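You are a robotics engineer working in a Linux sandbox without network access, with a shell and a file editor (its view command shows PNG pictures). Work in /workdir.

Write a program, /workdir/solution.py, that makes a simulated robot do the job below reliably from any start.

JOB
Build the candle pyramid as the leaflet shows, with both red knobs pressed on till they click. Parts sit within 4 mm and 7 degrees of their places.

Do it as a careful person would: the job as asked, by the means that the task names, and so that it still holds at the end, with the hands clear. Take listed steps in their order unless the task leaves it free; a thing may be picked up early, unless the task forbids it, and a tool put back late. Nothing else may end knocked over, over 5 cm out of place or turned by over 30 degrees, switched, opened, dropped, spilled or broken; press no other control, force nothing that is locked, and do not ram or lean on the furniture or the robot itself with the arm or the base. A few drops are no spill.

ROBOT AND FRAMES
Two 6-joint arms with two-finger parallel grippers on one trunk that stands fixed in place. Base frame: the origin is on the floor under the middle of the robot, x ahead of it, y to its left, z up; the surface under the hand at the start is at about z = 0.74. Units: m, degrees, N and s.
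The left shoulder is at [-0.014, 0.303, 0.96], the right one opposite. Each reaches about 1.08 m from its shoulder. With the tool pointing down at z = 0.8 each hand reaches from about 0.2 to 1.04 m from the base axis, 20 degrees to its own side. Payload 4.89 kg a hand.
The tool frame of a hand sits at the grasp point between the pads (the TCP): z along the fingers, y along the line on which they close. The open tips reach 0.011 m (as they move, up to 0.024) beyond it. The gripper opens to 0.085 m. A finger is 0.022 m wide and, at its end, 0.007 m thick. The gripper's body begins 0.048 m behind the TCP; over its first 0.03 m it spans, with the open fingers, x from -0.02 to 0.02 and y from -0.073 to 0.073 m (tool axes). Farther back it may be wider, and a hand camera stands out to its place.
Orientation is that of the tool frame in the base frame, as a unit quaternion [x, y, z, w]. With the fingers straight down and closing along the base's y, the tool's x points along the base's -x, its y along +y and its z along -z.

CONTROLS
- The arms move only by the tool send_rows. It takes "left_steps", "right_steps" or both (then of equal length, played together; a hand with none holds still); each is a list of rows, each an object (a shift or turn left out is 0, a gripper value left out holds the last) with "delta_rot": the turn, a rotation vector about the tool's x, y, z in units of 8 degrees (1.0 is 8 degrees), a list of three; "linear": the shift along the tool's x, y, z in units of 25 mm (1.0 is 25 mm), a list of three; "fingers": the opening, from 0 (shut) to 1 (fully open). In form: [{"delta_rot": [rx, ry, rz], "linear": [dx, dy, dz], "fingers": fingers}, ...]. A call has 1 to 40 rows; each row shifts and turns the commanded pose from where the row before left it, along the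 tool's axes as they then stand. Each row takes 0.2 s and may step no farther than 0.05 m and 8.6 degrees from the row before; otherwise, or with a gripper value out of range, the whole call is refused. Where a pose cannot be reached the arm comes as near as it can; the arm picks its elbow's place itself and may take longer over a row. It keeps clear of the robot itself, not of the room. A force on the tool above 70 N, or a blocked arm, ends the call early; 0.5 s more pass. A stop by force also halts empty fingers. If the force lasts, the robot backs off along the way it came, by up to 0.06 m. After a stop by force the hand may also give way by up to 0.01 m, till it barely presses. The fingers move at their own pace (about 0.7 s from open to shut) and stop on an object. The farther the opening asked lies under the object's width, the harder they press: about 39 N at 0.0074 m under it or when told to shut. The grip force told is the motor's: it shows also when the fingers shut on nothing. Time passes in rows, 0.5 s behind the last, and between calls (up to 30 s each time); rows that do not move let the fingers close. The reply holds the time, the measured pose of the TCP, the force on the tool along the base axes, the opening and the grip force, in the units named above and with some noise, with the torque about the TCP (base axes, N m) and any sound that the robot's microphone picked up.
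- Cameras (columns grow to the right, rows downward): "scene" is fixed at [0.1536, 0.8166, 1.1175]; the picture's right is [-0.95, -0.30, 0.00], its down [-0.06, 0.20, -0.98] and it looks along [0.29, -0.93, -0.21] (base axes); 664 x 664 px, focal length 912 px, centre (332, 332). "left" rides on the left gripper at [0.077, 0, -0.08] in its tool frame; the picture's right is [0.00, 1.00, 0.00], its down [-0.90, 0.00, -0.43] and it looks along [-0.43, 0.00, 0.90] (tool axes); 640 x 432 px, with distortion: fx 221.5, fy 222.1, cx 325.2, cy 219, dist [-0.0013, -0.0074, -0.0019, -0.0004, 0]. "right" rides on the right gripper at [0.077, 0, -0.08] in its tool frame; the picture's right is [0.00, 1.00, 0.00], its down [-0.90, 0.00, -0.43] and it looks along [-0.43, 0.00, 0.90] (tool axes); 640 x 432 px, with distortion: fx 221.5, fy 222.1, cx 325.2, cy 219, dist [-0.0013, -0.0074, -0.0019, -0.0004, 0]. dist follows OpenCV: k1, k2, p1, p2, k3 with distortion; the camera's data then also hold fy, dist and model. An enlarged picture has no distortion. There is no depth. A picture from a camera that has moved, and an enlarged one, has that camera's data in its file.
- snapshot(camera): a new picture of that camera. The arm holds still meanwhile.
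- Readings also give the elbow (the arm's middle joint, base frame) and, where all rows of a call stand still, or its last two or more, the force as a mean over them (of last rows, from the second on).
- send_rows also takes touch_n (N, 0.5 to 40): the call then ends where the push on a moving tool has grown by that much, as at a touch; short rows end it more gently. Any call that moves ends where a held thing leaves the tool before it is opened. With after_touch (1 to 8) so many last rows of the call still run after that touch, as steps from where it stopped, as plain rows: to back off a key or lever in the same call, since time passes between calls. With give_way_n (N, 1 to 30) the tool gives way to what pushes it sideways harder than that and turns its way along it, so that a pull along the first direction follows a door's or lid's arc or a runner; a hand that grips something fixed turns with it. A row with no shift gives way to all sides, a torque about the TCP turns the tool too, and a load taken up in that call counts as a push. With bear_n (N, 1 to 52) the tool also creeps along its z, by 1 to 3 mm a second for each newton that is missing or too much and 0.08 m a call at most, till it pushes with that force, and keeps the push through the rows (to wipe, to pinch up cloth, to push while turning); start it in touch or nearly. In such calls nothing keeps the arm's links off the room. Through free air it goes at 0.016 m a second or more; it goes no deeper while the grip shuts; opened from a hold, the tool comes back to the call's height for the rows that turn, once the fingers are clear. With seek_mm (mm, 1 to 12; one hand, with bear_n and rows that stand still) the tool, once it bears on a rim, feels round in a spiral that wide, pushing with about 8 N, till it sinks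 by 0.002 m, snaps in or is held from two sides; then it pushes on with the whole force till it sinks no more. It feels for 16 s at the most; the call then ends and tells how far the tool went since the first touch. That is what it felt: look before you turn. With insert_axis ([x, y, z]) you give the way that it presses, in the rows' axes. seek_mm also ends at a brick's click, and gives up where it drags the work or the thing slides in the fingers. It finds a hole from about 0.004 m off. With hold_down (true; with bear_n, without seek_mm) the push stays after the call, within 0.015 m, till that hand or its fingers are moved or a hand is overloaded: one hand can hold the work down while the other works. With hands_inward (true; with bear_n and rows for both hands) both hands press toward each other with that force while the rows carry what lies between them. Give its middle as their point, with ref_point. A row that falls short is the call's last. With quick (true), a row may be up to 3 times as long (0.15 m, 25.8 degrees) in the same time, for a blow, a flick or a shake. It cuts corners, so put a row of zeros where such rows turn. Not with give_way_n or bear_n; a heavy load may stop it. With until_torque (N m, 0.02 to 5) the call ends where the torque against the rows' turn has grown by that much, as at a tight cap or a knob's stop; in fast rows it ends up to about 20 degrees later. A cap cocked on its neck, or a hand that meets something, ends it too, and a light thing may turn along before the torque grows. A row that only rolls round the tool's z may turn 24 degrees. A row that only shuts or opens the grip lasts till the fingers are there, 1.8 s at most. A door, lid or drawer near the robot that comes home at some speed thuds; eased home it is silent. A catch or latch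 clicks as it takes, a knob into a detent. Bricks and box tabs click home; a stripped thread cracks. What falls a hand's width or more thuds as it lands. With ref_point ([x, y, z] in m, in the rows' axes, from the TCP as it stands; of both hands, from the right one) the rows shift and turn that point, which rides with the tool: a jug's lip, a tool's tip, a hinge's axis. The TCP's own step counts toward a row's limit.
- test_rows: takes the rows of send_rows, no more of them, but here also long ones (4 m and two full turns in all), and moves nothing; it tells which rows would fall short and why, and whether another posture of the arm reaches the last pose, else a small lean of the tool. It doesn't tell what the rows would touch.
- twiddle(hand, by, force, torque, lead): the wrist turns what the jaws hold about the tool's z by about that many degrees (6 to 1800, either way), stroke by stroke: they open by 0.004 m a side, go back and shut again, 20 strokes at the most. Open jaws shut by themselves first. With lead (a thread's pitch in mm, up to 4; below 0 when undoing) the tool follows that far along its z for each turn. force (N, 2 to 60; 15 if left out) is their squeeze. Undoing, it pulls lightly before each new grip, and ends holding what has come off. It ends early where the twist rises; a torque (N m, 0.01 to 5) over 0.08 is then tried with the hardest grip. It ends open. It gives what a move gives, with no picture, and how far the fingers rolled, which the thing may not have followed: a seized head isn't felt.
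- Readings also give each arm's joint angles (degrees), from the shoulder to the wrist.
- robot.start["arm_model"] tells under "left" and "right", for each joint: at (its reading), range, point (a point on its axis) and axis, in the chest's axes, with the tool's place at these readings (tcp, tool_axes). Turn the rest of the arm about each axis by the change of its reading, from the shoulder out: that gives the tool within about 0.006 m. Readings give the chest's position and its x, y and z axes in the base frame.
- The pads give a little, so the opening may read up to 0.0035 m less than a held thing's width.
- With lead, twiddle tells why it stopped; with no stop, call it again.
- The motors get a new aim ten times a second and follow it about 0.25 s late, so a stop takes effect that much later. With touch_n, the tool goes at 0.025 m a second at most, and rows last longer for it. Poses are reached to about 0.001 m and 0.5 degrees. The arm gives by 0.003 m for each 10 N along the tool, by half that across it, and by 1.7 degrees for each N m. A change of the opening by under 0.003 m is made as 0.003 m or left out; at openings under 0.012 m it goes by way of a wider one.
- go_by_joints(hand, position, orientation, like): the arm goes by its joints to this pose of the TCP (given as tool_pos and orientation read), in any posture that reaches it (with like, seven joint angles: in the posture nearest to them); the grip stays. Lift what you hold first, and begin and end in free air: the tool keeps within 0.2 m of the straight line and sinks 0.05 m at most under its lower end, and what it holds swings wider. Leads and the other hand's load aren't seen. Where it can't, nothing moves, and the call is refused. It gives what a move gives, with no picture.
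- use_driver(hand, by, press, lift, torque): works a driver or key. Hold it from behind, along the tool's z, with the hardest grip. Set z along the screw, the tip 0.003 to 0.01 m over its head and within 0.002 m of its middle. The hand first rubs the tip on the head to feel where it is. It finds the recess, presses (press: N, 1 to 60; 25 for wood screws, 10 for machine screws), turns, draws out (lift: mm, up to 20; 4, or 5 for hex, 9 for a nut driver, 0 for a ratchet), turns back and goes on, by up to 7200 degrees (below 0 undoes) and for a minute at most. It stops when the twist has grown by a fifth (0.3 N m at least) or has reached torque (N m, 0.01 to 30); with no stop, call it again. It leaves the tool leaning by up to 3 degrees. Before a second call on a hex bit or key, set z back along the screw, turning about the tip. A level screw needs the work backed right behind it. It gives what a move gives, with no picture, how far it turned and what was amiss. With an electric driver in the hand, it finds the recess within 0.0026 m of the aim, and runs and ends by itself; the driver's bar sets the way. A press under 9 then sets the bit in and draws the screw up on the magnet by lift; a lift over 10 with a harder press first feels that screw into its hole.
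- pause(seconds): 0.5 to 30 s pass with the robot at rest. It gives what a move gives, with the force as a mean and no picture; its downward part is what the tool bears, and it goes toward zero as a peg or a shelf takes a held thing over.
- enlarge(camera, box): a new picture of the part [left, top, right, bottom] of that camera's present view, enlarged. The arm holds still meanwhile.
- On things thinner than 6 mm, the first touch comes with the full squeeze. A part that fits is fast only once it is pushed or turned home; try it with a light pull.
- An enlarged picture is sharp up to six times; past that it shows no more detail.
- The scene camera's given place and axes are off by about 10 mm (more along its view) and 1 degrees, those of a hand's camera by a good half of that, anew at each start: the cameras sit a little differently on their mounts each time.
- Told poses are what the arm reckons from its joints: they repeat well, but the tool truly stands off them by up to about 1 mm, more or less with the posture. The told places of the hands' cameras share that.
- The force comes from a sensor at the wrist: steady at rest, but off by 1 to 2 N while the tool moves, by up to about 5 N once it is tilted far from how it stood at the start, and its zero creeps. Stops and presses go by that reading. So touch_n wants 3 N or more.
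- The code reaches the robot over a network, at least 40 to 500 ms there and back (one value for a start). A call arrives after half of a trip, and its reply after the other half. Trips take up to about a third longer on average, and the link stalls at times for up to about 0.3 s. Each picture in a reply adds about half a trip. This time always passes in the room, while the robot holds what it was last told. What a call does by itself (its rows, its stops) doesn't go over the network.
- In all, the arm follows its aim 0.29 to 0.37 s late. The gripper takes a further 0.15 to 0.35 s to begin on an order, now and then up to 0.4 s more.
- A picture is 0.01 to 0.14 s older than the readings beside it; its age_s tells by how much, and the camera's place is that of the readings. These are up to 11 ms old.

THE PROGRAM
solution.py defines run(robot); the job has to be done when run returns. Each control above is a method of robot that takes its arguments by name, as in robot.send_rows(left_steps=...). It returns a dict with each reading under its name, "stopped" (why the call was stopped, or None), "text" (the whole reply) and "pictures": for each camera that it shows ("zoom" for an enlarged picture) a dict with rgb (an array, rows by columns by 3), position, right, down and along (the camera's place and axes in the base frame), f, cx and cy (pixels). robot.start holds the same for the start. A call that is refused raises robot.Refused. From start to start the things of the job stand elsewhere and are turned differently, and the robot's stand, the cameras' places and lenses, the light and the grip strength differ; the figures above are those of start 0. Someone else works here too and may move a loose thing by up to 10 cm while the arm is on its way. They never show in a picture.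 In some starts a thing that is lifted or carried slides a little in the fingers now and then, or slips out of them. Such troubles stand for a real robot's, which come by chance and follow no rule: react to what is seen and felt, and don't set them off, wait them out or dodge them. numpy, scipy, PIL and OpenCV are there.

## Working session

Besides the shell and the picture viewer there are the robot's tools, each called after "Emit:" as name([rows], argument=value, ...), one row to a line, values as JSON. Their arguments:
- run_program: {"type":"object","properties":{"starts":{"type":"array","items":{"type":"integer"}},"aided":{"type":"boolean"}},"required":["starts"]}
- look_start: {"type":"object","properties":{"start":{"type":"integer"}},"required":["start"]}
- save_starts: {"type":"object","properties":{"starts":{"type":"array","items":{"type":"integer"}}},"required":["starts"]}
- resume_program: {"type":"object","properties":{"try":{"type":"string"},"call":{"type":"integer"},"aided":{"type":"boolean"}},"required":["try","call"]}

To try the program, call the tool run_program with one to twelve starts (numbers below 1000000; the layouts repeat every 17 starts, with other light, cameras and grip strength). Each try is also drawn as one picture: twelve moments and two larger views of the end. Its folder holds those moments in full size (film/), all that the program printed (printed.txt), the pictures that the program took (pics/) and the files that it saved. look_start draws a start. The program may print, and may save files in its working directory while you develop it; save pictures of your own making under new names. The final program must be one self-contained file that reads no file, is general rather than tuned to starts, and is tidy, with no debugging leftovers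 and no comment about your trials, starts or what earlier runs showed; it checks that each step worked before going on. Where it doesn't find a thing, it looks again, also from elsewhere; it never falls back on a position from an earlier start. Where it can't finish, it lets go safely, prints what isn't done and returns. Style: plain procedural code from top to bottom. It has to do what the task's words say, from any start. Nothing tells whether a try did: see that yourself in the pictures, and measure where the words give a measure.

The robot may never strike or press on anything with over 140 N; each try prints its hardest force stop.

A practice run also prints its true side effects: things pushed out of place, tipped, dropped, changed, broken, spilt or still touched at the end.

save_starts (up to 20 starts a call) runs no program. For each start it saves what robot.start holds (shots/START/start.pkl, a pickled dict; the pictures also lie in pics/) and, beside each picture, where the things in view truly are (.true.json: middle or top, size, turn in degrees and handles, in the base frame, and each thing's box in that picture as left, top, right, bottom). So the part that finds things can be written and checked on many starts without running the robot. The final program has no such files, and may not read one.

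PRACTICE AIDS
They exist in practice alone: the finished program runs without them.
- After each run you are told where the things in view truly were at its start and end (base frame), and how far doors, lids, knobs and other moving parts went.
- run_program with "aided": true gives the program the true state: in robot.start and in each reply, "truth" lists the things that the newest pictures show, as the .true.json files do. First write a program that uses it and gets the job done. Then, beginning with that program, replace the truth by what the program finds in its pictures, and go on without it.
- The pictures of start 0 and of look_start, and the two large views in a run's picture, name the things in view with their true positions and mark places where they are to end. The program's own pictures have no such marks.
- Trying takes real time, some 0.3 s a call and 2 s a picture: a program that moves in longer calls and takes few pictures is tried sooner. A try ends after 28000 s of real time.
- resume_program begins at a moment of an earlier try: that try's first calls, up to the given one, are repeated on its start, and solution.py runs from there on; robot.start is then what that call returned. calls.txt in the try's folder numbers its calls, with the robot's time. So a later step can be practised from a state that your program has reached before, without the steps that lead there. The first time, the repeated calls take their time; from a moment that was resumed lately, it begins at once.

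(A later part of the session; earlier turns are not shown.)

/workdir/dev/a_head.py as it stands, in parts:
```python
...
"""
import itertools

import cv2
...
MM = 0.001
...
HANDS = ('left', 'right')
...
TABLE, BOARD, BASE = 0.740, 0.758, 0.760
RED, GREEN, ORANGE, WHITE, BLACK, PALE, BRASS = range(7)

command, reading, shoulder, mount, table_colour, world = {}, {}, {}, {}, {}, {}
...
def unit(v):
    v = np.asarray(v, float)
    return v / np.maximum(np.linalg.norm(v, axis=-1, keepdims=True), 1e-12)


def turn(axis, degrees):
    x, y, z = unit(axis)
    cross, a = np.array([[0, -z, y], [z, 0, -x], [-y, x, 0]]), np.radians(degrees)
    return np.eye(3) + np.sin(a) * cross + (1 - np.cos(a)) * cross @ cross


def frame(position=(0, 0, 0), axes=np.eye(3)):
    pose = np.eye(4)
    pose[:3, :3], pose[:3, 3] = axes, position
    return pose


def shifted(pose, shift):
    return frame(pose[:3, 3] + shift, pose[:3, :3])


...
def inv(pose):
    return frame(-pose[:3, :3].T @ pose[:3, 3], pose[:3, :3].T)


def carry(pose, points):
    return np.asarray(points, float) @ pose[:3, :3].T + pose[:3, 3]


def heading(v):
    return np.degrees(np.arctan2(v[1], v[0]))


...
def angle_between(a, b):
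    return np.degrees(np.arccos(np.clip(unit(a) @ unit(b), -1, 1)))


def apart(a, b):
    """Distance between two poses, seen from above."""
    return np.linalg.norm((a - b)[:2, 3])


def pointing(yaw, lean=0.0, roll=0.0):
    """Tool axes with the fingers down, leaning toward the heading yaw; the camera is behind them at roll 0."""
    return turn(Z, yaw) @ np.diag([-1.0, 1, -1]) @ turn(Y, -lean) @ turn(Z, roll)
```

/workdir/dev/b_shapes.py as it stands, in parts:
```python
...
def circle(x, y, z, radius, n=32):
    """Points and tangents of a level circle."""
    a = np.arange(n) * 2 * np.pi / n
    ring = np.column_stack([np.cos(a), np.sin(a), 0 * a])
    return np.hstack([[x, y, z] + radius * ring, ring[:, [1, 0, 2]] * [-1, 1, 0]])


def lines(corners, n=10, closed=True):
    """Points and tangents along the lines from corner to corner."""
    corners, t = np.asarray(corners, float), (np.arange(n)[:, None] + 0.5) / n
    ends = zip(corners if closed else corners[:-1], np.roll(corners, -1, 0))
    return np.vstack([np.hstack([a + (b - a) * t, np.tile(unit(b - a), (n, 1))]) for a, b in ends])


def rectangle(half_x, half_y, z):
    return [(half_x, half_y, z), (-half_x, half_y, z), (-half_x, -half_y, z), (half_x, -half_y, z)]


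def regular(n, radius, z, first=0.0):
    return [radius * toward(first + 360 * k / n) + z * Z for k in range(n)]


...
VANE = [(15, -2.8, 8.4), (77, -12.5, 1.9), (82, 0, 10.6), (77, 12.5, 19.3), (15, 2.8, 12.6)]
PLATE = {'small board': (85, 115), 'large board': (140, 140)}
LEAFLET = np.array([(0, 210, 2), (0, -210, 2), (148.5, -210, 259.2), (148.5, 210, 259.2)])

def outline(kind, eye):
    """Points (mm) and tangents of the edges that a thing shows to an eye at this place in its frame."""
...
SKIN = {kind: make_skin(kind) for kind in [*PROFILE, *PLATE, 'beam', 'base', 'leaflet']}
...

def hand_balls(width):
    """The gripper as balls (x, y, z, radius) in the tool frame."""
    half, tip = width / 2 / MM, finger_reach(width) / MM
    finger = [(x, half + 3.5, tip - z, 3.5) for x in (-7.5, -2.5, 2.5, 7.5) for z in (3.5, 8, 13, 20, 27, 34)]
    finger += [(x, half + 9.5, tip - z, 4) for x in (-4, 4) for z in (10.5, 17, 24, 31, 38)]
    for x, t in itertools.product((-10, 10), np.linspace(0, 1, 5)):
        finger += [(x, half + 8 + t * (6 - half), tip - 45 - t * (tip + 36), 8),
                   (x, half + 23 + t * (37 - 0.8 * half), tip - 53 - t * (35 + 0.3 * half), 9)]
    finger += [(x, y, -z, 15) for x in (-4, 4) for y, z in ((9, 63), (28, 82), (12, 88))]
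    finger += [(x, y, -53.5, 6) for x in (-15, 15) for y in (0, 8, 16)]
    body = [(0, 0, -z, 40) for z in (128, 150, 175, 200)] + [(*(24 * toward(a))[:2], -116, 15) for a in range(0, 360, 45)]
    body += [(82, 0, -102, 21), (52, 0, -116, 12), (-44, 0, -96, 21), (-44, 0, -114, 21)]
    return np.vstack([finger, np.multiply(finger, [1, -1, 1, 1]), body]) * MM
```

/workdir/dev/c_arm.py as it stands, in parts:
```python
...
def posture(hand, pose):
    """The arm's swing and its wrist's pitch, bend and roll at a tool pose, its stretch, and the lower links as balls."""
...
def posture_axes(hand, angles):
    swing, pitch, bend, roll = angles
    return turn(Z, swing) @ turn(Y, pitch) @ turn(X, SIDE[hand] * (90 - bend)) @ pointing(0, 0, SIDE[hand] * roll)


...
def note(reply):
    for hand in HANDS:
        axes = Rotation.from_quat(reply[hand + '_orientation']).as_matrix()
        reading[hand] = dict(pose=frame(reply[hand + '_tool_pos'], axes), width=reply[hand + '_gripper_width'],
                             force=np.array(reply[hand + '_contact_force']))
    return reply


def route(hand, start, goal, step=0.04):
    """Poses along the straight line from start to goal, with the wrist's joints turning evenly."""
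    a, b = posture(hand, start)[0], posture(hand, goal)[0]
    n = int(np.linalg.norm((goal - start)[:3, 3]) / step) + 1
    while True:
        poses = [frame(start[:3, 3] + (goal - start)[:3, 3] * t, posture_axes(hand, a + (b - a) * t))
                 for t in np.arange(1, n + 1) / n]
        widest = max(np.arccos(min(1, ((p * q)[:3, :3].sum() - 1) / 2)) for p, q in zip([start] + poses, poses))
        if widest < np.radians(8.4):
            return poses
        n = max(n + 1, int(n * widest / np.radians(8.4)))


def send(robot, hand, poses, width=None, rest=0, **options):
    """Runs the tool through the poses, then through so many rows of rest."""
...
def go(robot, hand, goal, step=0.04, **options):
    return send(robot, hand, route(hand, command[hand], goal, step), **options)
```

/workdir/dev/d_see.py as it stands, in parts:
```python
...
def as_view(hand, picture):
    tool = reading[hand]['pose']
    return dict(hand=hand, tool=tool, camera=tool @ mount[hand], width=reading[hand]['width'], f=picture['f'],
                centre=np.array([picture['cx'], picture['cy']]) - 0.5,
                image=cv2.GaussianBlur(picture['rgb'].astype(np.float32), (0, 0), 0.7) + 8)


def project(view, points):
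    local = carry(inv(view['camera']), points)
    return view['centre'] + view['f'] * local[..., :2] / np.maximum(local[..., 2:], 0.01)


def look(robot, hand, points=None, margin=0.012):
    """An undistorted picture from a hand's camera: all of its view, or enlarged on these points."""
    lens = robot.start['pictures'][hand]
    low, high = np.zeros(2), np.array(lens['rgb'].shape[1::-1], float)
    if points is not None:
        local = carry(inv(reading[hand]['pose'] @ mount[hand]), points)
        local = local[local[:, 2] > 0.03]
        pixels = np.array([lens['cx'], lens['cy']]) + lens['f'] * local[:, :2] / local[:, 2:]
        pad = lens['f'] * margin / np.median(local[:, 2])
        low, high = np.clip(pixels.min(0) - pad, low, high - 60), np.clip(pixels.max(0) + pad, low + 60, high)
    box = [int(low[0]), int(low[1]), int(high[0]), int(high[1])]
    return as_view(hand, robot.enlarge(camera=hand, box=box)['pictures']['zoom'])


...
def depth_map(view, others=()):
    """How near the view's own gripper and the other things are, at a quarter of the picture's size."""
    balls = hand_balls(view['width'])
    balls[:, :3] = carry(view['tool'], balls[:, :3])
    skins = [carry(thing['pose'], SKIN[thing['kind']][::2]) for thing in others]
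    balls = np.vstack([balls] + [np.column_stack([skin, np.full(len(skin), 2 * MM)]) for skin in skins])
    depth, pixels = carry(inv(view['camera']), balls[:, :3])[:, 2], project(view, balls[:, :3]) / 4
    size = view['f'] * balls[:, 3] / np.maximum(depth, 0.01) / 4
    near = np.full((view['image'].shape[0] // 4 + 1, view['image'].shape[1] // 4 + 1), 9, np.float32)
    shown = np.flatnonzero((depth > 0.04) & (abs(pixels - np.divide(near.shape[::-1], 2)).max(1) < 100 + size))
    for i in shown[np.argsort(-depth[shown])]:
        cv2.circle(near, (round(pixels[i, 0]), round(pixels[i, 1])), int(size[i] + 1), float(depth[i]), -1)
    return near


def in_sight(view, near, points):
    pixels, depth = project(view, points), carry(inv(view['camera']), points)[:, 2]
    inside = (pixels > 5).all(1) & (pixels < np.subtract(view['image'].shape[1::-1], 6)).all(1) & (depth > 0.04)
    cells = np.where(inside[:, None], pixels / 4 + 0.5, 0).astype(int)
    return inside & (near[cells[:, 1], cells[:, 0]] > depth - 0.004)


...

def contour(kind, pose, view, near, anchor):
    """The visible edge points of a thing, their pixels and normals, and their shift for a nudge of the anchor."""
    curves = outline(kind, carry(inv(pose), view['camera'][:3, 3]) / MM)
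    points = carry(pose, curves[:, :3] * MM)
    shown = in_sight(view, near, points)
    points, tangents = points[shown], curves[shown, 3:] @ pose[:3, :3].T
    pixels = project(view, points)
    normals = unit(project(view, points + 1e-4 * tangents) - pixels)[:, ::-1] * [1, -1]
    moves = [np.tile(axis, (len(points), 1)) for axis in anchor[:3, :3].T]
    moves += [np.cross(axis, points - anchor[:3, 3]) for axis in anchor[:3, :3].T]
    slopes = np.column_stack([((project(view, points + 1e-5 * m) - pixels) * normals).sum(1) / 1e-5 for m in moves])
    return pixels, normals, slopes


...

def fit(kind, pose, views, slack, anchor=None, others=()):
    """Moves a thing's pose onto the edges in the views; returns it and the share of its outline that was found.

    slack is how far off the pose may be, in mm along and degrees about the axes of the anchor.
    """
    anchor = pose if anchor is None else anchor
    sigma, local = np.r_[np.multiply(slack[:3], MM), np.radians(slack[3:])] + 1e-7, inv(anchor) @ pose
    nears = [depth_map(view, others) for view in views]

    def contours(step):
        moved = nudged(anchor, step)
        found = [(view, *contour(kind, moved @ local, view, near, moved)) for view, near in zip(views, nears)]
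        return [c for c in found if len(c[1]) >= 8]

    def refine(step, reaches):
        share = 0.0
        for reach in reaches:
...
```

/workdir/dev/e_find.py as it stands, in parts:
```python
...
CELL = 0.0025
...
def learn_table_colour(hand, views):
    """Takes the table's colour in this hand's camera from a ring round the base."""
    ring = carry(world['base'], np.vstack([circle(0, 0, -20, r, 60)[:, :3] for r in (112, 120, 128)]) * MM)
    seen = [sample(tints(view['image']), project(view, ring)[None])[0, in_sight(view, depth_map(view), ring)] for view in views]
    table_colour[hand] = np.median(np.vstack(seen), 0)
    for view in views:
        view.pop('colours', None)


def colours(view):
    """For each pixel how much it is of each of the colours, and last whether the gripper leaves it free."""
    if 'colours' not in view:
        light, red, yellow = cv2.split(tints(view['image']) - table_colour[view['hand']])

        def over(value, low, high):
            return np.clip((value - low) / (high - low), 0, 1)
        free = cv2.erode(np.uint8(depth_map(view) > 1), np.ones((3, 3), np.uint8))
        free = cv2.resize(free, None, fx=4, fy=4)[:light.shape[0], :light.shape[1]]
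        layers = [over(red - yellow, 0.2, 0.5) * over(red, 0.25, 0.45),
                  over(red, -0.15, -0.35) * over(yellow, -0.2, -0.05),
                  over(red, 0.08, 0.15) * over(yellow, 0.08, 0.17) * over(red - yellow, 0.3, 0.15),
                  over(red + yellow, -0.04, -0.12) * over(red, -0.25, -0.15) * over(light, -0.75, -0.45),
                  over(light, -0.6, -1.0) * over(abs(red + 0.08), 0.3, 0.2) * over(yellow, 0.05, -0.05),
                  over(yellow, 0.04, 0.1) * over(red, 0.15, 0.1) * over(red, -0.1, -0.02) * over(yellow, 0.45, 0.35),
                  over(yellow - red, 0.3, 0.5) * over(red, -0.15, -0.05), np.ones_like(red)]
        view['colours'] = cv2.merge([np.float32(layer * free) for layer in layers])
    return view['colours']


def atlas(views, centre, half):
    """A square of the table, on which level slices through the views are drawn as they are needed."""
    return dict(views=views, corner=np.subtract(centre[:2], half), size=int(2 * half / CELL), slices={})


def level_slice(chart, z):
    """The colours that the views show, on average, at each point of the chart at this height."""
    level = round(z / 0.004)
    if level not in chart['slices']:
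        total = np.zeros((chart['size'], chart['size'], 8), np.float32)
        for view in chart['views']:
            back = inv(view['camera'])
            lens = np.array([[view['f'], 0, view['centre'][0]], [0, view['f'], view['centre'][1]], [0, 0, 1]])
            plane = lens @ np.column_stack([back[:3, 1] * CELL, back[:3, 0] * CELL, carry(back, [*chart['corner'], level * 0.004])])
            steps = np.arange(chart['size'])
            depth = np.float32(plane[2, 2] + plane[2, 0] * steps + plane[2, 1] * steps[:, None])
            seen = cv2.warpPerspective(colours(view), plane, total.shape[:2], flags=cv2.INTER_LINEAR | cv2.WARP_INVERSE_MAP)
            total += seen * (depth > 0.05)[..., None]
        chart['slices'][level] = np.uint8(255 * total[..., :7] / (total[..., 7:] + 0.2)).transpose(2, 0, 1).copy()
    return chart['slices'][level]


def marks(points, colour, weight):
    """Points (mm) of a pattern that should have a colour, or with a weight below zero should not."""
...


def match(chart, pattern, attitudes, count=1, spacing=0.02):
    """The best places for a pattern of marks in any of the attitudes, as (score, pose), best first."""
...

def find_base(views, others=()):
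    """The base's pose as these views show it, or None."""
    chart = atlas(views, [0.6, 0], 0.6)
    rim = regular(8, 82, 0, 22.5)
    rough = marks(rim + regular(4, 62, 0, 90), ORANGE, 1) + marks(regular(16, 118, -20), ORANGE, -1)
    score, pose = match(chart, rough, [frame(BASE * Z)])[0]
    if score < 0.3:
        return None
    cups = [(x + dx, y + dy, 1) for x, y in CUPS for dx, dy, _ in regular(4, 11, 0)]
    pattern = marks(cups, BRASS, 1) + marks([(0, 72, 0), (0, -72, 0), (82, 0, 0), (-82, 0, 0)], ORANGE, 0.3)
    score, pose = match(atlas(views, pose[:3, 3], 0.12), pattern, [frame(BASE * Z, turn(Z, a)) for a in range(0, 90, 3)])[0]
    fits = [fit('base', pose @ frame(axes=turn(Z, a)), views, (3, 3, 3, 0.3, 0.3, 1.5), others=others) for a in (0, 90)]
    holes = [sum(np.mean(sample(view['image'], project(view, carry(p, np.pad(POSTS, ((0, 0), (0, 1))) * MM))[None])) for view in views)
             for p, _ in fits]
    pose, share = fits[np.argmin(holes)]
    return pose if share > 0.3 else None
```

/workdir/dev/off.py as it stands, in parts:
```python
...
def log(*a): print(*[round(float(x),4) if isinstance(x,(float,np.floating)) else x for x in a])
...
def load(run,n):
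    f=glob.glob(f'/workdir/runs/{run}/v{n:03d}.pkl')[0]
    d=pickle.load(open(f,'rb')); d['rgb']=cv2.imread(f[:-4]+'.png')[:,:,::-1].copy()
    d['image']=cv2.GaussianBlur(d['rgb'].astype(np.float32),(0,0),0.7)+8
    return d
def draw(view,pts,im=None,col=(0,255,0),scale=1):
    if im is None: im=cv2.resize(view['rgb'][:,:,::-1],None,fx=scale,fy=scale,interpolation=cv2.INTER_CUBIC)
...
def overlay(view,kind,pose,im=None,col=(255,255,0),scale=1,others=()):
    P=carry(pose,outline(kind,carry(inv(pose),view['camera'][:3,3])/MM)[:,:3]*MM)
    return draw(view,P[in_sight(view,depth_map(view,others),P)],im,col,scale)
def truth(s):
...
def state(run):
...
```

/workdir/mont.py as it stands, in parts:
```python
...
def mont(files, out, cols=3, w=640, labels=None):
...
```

View /workdir/v/a.png

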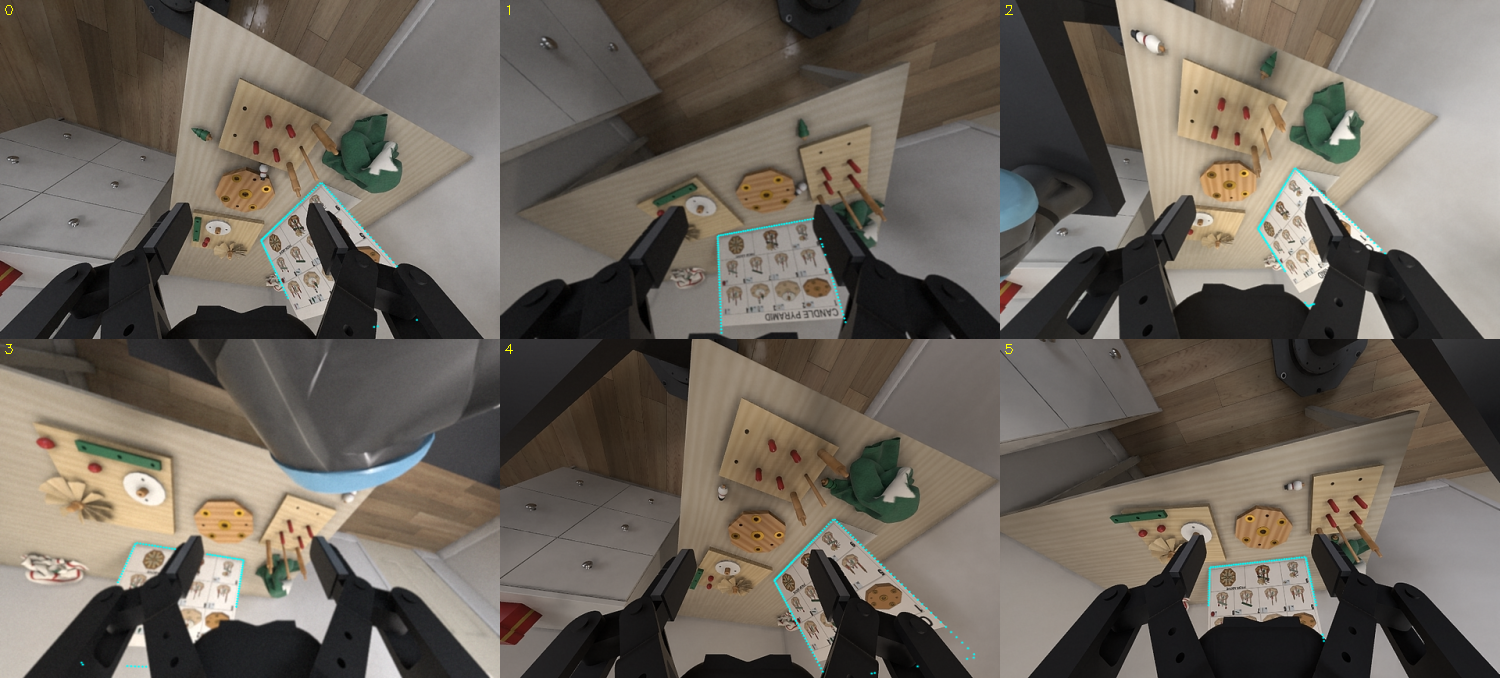

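```bash
cd /workdir/dev; python3 - <<'E'
s=open('b_shapes.py').read()
s=s.replace("'large board': (140, 140)","'large board': (135, 140)")
s=s.replace("(148.5, -210, 259.2), (148.5, 210, 259.2)","(155, -210, 282), (155, 210, 282)")
open('b_shapes.py','w').write(s)
s=open('e_find.py').read()
s=s.replace("""        free = cv2.erode(np.uint8(depth_map(view) > 1), np.ones((3, 3), np.uint8))
""","""        free = np.uint8(depth_map(view) > 1)
        if 'leaflet' in world:
            sheet = carry(world['leaflet'], SKIN['leaflet'])
            sheet = project(view, sheet[carry(inv(view['camera']), sheet)[:, 2] > 0.02]) / 4
            if len(sheet):
                cv2.fillConvexPoly(free, cv2.convexHull(np.int32(sheet)), 0)
        free = cv2.erode(free, np.ones((3, 3), np.uint8))
""")
s+='''

def find_furnishings(views):
    """Finds the leaflet and the two peg boards."""
    middle, up, across = world['base'][:3, 3], unit(LEAFLET[3] - LEAFLET[0]), np.linspace(-190, 190, 7)
    rim = [y * Y + 10 * up for y in across] + [y * Y + h * up for y in (-195, 195) for h in (50, 90, 130)]
    beside = [(-14, y, 0) for y in across] + [y * Y + h * up for y in (-228, 228) for h in (10, 50, 90)]
    attitudes = [frame(TABLE * Z, turn(Z, heading(middle) + a)) for a in range(-90, 90, 3)]
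    score, pose = match(atlas(views, middle, 0.55), marks(rim, WHITE, 1) + marks(beside, WHITE, -1), attitudes)[0]
    log('leaflet', score)
    if score > 0.5:
        world['leaflet'] = fit('leaflet', pose, views, (4, 4, 0, 0, 1, 1.5))[0]
    for view in views:
        view.pop('colours', None)
    chart = atlas(views, middle, 0.55)
    for kind, (a, b) in PLATE.items():
        pattern = marks(lines(rectangle(a - 8, b - 8, 0), 6), PALE, 1) + marks(lines(rectangle(a + 10, b + 10, -10), 6), PALE, -1)
        score, pose = match(chart, pattern, [frame(BOARD * Z, turn(Z, a)) for a in range(0, 180, 3)])[0]
        pose, share = fit(kind, pose, views, (3, 3, 0, 0, 0, 1.5))
        log(kind, score, share)
        if score > 0.3 and share > 0.4:
            world[kind] = pose


def spine(*heights):
    return [z * Z for z in heights]


def rings(radius, *heights):
    return [point for z in heights for point in regular(4 if radius < 30 else 12, radius, z, 45)]


COUNT = {'turntable': 1, 'beam': 1, 'wheel': 1, 'candle': 4, 'knob': 2, 'pillar': 2, 'spindle': 1, 'tree': 1, 'snowman': 1}
SUNK = {'turntable': 10, 'candle': 11, 'pillar': 10, 'spindle': 11, 'tree': 7, 'snowman': 7}
PATTERN = {
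    'turntable': marks(rings(42, 19), WHITE, 0.7) + marks(spine(25, 32), ORANGE, 0.3) + marks(rings(62, 19), WHITE, -0.7),
    'beam': marks([(x, y, 9) for x in (-80, -50, -20, 20, 50, 80) for y in (-7, 7)], GREEN, 1)
    + marks([(x, y, 6) for x in (-70, 0, 70) for y in (-22, 22)] + [(-95, 0, 6), (95, 0, 6)], GREEN, -1),
    'wheel': marks(rings(6, 20, 28, 36), ORANGE, 0.7) + marks(rings(60, 10), PALE, 0.3) + marks(rings(32, 15) + spine(70, 80, 90), ORANGE, -0.7),
    'candle': marks(rings(3, 16, 30, 42, 54), RED, 1) + marks(rings(16, 20, 45), RED, -0.7),
    'knob': marks(rings(7, 6, 14), RED, 1) + marks(rings(20, 9), RED, -0.5) + marks(spine(44, 52), RED, -0.7),
    'pillar': marks(rings(5, 20, 45, 65, 85, 105), ORANGE, 1) + marks(rings(19, 30, 70, 100), ORANGE, -1),
    'spindle': marks(spine(*range(16, 140, 12)), ORANGE, 1) + marks(rings(10, 30, 70, 110), ORANGE, -1),
    'tree': marks(rings(7, 17) + rings(4, 31) + spine(38, 44), GREEN, 0.75) + marks(spine(4, 8), ORANGE, 0.25)
    + marks(rings(21, 18) + rings(15, 44) + spine(-4, 2, 64), GREEN, -0.5),
    'snowman': marks(rings(6, 17) + spine(24, 37), WHITE, 0.7) + marks(spine(47, 50), BLACK, 0.3)
    + marks(rings(21, 18) + rings(17, 38) + spine(-4, 50, 62), WHITE, -0.7)}


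def attitudes_of(kind):
    """The ways in which a part may stand or lie, apart from its place on the table."""
    if kind in SUNK:
        poses = [frame((BOARD - SUNK[kind] * MM) * Z)]
    else:
        poses = [frame(z * Z, turn(Z, a)) for z in (TABLE, BOARD) for a in (range(0, 180, 4) if kind == 'beam' else [0])]
    if kind in ('tree', 'snowman'):
        poses += [frame(z * Z, turn(Z, a) @ turn(Y, tilt)) @ frame(-0.027 * Z) for a in range(0, 360, 15)
                  for z, tilt in ((TABLE + 0.0115, 99), (BOARD + 0.0115, 99), (BOARD, 60))]
    return poses
'''
open('e_find.py','w').write(s)
E
cat >> off.py <<'E'
NAMES={'thin candle':'candle','turned pillar':'pillar','wooden tree':'tree','wooden snowman':'snowman','thin spindle':'spindle','white turntable':'turntable','green beam':'beam','vane wheel':'wheel','round knob':'knob'}
MID={'candle':31.5,'pillar':66,'tree':27.5,'snowman':26.5,'spindle':70,'turntable':19.5,'beam':6,'wheel':20,'knob':10.5}
def err(s,kind,pose):
    c=carry(pose,MID[kind]*MM*Z); T=[t for t in truth(s) if NAMES.get(t['name'])==kind]
    if not T: return -1.
    return min(np.linalg.norm(c-t['centre']) for t in T)/MM
E
cat > t9.py <<'E'
from off import *
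_log=log
import off; off.log=lambda *a:None
for s in range(102,119):
    V=state(f'*_start{s}'); find_furnishings(V)
    ch=atlas(V,world['base'][:3,3],0.55); t=time.time()
    print(s,''.join(k[0] for k in world),end=' ')
    for kind,n in COUNT.items():
        R=match(ch,PATTERN[kind],attitudes_of(kind),n+1,0.03)
        print(kind[:3],' '.join(f'{sc*100:.0f}/{min(99,err(s,kind,p)):.0f}' for sc,p in R),end=' | ')
    print(round(time.time()-t,1))
E
python3 t9.py
```

```text
102 blsl tur 95/5 42/99 | bea 92/2 68/33 | whe 82/5 79/99 | can 88/1 85/1 83/1 83/1 47/99 | kno 95/2 94/2 51/35 | pil 68/4 67/1 52/60 | spi 60/1 42/60 | tre 77/2 57/99 | sno 62/4 55/99 | 2.1
103 blsl tur 95/2 45/99 | bea 92/2 67/28 | whe 85/2 68/99 | can 90/1 90/1 89/1 89/1 45/99 | kno 90/1 89/1 37/99 | pil 85/3 73/4 62/60 | spi 82/1 42/62 | tre 60/2 56/99 | sno 62/4 57/99 | 2.1
104 blsl tur 94/1 38/99 | bea 90/2 68/29 | whe 81/3 74/99 | can 94/2 93/1 92/1 89/1 54/99 | kno 85/2 73/1 41/99 | pil 85/3 75/2 72/59 | spi 85/1 42/63 | tre 76/4 56/99 | sno 76/2 51/99 | 2.4
105 blsl tur 97/3 37/99 | bea 91/1 67/32 | whe 88/5 72/99 | can 92/2 91/1 89/2 88/1 50/99 | kno 91/2 89/2 39/99 | pil 83/1 79/1 69/60 | spi 84/2 41/61 | tre 76/3 55/99 | sno 57/5 51/99 | 2.4
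106 blsl tur 95/3 37/99 | bea 93/1 68/31 | whe 84/2 76/99 | can 84/2 79/1 77/1 77/2 44/99 | kno 94/2 89/2 43/36 | pil 72/1 62/3 47/60 | spi 59/2 42/60 | tre 68/5 54/99 | sno 63/99 57/99 | 2.2
107 blsl tur 95/6 36/99 | bea 95/1 68/31 | whe 87/6 77/99 | can 92/1 92/1 90/1 90/1 50/99 | kno 94/1 89/2 37/99 | pil 87/1 76/2 71/60 | spi 83/1 41/62 | tre 78/4 58/99 | sno 71/3 55/99 | 2.3
108 blsl tur 96/5 35/99 | bea 95/3 68/29 | whe 80/1 74/99 | can 91/2 90/2 88/1 88/1 51/99 | kno 90/3 86/1 38/99 | pil 86/1 73/5 64/60 | spi 77/0 43/60 | tre 72/1 57/99 | sno 69/2 51/99 | 2.0
109 blsl tur 96/2 33/99 | bea 95/0 68/32 | whe 88/3 75/99 | can 93/1 93/1 92/2 87/2 52/99 | kno 94/2 90/1 43/99 | pil 82/3 81/4 71/59 | spi 88/2 41/62 | tre 80/3 57/99 | sno 58/3 52/99 | 2.0
110 blsl tur 96/7 38/99 | bea 93/2 68/31 | whe 85/3 76/99 | can 93/2 92/2 88/2 87/2 53/99 | kno 91/1 81/1 43/99 | pil 85/1 80/3 76/60 | spi 85/1 42/62 | tre 61/2 56/99 | sno 75/3 52/99 | 2.2
111 blsl tur 95/2 40/99 | bea 93/2 67/31 | whe 79/21 65/20 | can 89/1 85/2 84/1 79/3 46/99 | kno 86/3 83/3 36/99 | pil 79/2 76/4 54/59 | spi 67/3 43/61 | tre 72/4 55/99 | sno 60/3 52/99 | 2.1
112 blsl tur 95/5 38/99 | bea 94/2 69/29 | whe 86/3 70/99 | can 92/1 92/1 91/1 91/3 47/99 | kno 90/2 87/3 45/99 | pil 83/3 76/3 63/59 | spi 81/2 47/60 | tre 74/1 57/99 | sno 74/5 55/99 | 2.3
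113 blsl tur 96/2 37/99 | bea 96/2 69/28 | whe 79/21 76/99 | can 93/1 92/1 91/1 88/2 53/99 | kno 95/3 91/1 46/99 | pil 85/4 81/3 65/59 | spi 78/2 45/61 | tre 79/2 56/99 | sno 61/4 50/99 | 2.2
114 blsl tur 95/6 38/99 | bea 93/1 68/31 | whe 86/2 73/99 | can 93/1 93/3 92/1 87/2 49/99 | kno 91/2 75/2 41/99 | pil 83/6 76/3 66/59 | spi 82/1 43/62 | tre 73/1 57/99 | sno 73/4 63/99 | 1.8
115 blsl tur 94/2 39/99 | bea 91/1 68/33 | whe 80/99 80/5 | can 83/1 80/1 79/2 78/2 40/99 | kno 93/1 84/2 46/99 | pil 72/4 64/2 48/59 | spi 57/1 41/61 | tre 62/3 56/99 | sno 81/99 79/99 | 2.0
116 blsl tur 95/2 37/99 | bea 93/2 68/28 | whe 81/1 65/99 | can 90/2 89/1 87/1 86/1 46/99 | kno 94/2 86/3 41/99 | pil 84/3 77/3 57/58 | spi 74/1 41/60 | tre 61/4 57/99 | sno 67/7 53/99 | 2.0
117 blsl tur 96/1 38/99 | bea 92/3 66/32 | whe 87/5 68/99 | can 90/2 90/2 90/2 83/1 47/99 | kno 85/2 85/2 41/99 | pil 84/4 74/4 62/59 | spi 84/1 41/61 | tre 76/2 54/99 | sno 60/2 59/99 | 2.0
118 blsl tur 96/4 38/99 | bea 94/1 68/29 | whe 83/5 68/99 | can 92/1 91/1 89/1 87/1 48/99 | kno 87/1 79/1 39/99 | pil 86/3 74/2 61/58 | spi 82/1 44/60 | tre 73/1 55/99 | sno 72/4 51/99 | 1.9
```

```bash
cd /workdir/dev; python3 - <<'E'
import re
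s=open('a_head.py').read()
s=s.replace("RED, GREEN, ORANGE, WHITE, BLACK, PALE, BRASS = range(7)","RED, GREEN, ORANGE, WHITE, BLACK, PALE, BRASS, BARE = range(8)")
s=s.replace("import itertools\n","import functools\nimport itertools\n")
s=s.replace("""def apart(a, b):""","""def raised(pose, height):
    return shifted(pose, height * Z)


def spun(pose, degrees):
    return pose @ frame(axes=turn(Z, degrees))


def tilt(pose):
    return angle_between(pose[:3, 2], Z)


def apart(a, b):""")
open('a_head.py','w').write(s)

s=open('b_shapes.py').read()
s=s.replace("def hand_balls(width):\n    \"\"\"The gripper as balls (x, y, z, radius) in the tool frame.\"\"\"","@functools.lru_cache(maxsize=64)\ndef hand_balls(width):\n    \"\"\"The gripper as balls (x, y, z, radius) in the tool frame.\"\"\"")
s=s.replace("""    finger = [(x, half + 3.5, tip - z, 3.5)""","""    finger = [(x, half + y, tip - 0.5, 0.5) for x in (-10.5, 0, 10.5) for y in (0.5, 6.5)]
    finger += [(x, half + 3.5, tip - z, 3.5)""")
open('b_shapes.py','w').write(s)

s=open('c_arm.py').read()
s=s.replace("""                             force=np.array(reply[hand + '_contact_force']))
""","""                             force=np.array(reply[hand + '_contact_force']))
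    for part in parts:
        if part.get('hand'):
            part['pose'] = reading[part['hand']]['pose'] @ part['grip']
""")
s=s.replace("""def route(hand""","""def within_reach(hand, pose):
    \"\"\"The pose, drawn toward the shoulder as far as the arm needs.\"\"\"
    excess = posture(hand, pose)[1] - 0.811
    return shifted(pose, 1.2 * excess * unit((shoulder[hand] - pose[:3, 3]) * [1, 1, 0])) if excess > 0 else pose


def route(hand""")
s=s.replace("""        if widest < np.radians(8.4):
            return poses
""","""        if widest < np.radians(8.4):
            return [within_reach(hand, pose) for pose in poses]
""")
s+='''

def settle(robot, hand, goal):
    """Brings the tool to a pose near by, till the readings agree with it."""
    go(robot, hand, goal, step=0.02, rest=2)
    for _ in range(3):
        miss = (goal - reading[hand]['pose'])[:3, 3]
        log('   settle', miss / MM)
        if np.hypot(miss[0], miss[1]) < 0.2 * MM:
            break
        command[hand] = reading[hand]['pose']
        go(robot, hand, goal, rest=2)


def set_fingers(robot, hand, width):
    send(robot, hand, [], width=width, rest=2)
    return reading[hand]['width']
'''
open('c_arm.py','w').write(s)

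s=open('d_see.py').read()
s=s.replace('''def look(robot, hand, points=None, margin=0.012):
    """An undistorted picture from a hand's camera: all of its view, or enlarged on these points."""''','''def look(robot, hand, points=None, thing=None, margin=0.012):
    """An undistorted picture from a hand's camera: all of its view, or enlarged on these points of a thing."""''')
s=s.replace("""    return as_view(hand, robot.enlarge(camera=hand, box=box)['pictures']['zoom'])
""","""    view = as_view(hand, robot.enlarge(camera=hand, box=box)['pictures']['zoom'])
    view['near'] = depth_map(view, [part for part in parts if part is not thing])
    return view
""")
s=s.replace("""    balls = hand_balls(view['width'])
    balls[:, :3]""","""    balls = hand_balls(round(view['width'], 3)).copy()
    balls[:, :3]""")
s=s.replace("""def in_sight(view, near, points):""","""def in_sight(view, points):""")
s=s.replace("""    return inside & (near[cells[:, 1], cells[:, 0]] > depth - 0.004)""","""    x, y, z = carry(inv(view['tool']), points).T
    pinched = (abs(abs(y) - view['width'] / 2) < 0.0015) & (abs(x) < 0.012) & (abs(z) < 0.026)
    return inside & ~pinched & (view['near'][cells[:, 1], cells[:, 0]] > depth - 0.004)""")
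s=s.replace("def contour(kind, pose, view, near, anchor):","def contour(thing, pose, view, anchor):")
s=s.replace("curves = outline(kind, carry(inv(pose), view['camera'][:3, 3]) / MM)","curves = outline(thing['kind'], carry(inv(pose), view['camera'][:3, 3]) / MM)")
s=s.replace("shown = in_sight(view, near, points)","shown = in_sight(view, points) & (points[:, 2] > thing.get('floor', 0))")
s=s.replace("def fit(kind, pose, views, slack, anchor=None, others=()):","def fit(thing, views, slack, anchor=None):")
s=s.replace("""    anchor = pose if anchor is None else anchor
""","""    anchor = thing['pose'] if anchor is None else anchor
""").replace("inv(anchor) @ pose\n    nears = [depth_map(view, others) for view in views]\n","inv(anchor) @ thing['pose']\n")
s=s.replace("[(view, *contour(kind, moved @ local, view, near, moved)) for view, near in zip(views, nears)]","[(view, *contour(thing, moved @ local, view, moved)) for view in views]")
open('d_see.py','w').write(s)

s=open('e_find.py').read()
s=s.replace("in_sight(view, depth_map(view), ring)","in_sight(view, ring)")
s=s.replace("np.uint8(depth_map(view) > 1)","np.uint8(view['near'] > 1)")
s=s.replace("over(red, -0.15, -0.05), np.ones_like(red)]","over(red, -0.15, -0.05),\n                  over(abs(red), 0.07, 0.04) * over(abs(yellow), 0.08, 0.05) * over(abs(light), 0.9, 0.6), np.ones_like(red)]")
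s=s.replace("chart['size'], 8)","chart['size'], 9)").replace("total[..., :7] / (total[..., 7:] + 0.2)","total[..., :8] / (total[..., 8:] + 0.1 * len(chart['views']))")
s=s.replace("def find_base(views, others=()):","def find_base(views):")
s=s.replace("fit('base', pose @ frame(axes=turn(Z, a)), views, (3, 3, 3, 0.3, 0.3, 1.5), others=others)","fit(dict(kind='base', pose=spun(pose, a)), views, (3, 3, 3, 0.3, 0.3, 1.5))")
s=s.replace("fit('leaflet', pose, views,","fit(dict(kind='leaflet', pose=pose), views,").replace("fit(kind, pose, views, (3, 3, 0, 0, 0, 1.5))","fit(dict(kind=kind, pose=pose), views, (3, 3, 0, 0, 0, 1.5))")
s=s.replace("""    'snowman': marks(rings(6, 17) + spine(24, 37), WHITE, 0.7) + marks(spine(47, 50), BLACK, 0.3)
""","""    'snowman': marks(rings(6, 17) + spine(24, 37), WHITE, 0.6) + marks(spine(47, 50), BLACK, 0.25) + marks(spine(3, 5), ORANGE, 0.15)
""")
s=s.replace("COUNT = {'turntable': 1, 'beam': 1, 'wheel': 1, 'candle': 4, 'knob': 2, 'pillar': 2, 'spindle': 1, 'tree': 1, 'snowman': 1}","COUNT = {'turntable': 1, 'beam': 1, 'candle': 4, 'knob': 2, 'spindle': 1, 'pillar': 2, 'wheel': 1, 'tree': 1, 'snowman': 1}")
open('e_find.py','w').write(s)

s=open('off.py').read()
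s=s.replace("    return d\n","    if 'near' not in d: d['near']=depth_map(d)\n    return d\n",1)
s=s.replace("P[in_sight(view,depth_map(view,others),P)]","P[in_sight(view,P)]")
open('off.py','w').write(s)
E
cat > t10.py <<'E'
from off import *
import off; off.log=lambda *a:None
rng=np.random.default_rng(0)
for h in HANDS:
    e=0
    for i in range(200):
        p=frame([.6,0,.9],pointing(rng.uniform(-180,180),rng.uniform(0,60),rng.uniform(-180,180)))
        e=max(e,abs(posture_axes(h,posture(h,p)[0])-p[:3,:3]).max())
    print(h,e)
ims=[]
for s in (111,113,115,104,110,102):
    V=state(f'*_start{s}'); find_furnishings(V)
    ch=atlas(V,world['base'][:3,3],0.55); t=time.time()
    pal=np.array([[0,0,255],[0,200,0],[0,140,255],[255,255,255],[255,0,0],[90,130,130],[0,255,255],[70,70,70]],float)
    L=level_slice(ch,0.752 if s in (104,110,102) else 0.78)/255.
    im=np.uint8(np.clip(np.einsum('kij,kc->ijc',L,pal),0,255)).copy()
    for kind,col in (('wheel',(255,255,0)),('snowman',(255,0,255)),('tree',(0,0,255))):
        R=match(ch,PATTERN[kind],attitudes_of(kind),3,0.03)
        print(s,kind,[(round(sc,2),round(err(s,kind,p))) for sc,p in R])
        for sc,p in R:
            i,j=((carry(p,.025*Z)[:2]-ch['corner'])/CELL).astype(int); cv2.circle(im,(int(j),int(i)),9,col,1)
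    ims.append(im[::-1,::-1].copy())
mont(ims,'/workdir/v/a.png',3,620)
E
python3 t10.py
```

```text
left 7.216449660063518e-16
right 8.604228440844963e-16
111 wheel [(0.73, 21), (0.6, 20), (0.6, 206)]
111 snowman [(0.45, 3), (0.38, 499), (0.32, 889)]
111 tree [(0.67, 2), (0.51, 302), (0.49, 431)]
113 wheel [(0.73, 21), (0.7, 226), (0.58, 20)]
113 snowman [(0.44, 2), (0.36, 594), (0.34, 735)]
113 tree [(0.73, 2), (0.51, 305), (0.5, 274)]
115 wheel [(0.75, 150), (0.74, 5), (0.58, 39)]
115 snowman [(0.61, 6), (0.53, 436), (0.52, 433)]
115 tree [(0.58, 3), (0.52, 450), (0.51, 585)]
104 wheel [(0.74, 3), (0.69, 198), (0.5, 28)]
104 snowman [(0.58, 2), (0.37, 459), (0.32, 556)]
104 tree [(0.7, 4), (0.51, 491), (0.51, 364)]
110 wheel [(0.78, 3), (0.71, 147), (0.51, 531)]
110 snowman [(0.6, 3), (0.37, 585), (0.35, 698)]
110 tree [(0.57, 2), (0.51, 587), (0.51, 714)]
102 wheel [(0.76, 5), (0.73, 186), (0.53, 26)]
102 snowman [(0.49, 4), (0.37, 567), (0.35, 458)]
102 tree [(0.69, 2), (0.53, 494), (0.5, 627)]
```

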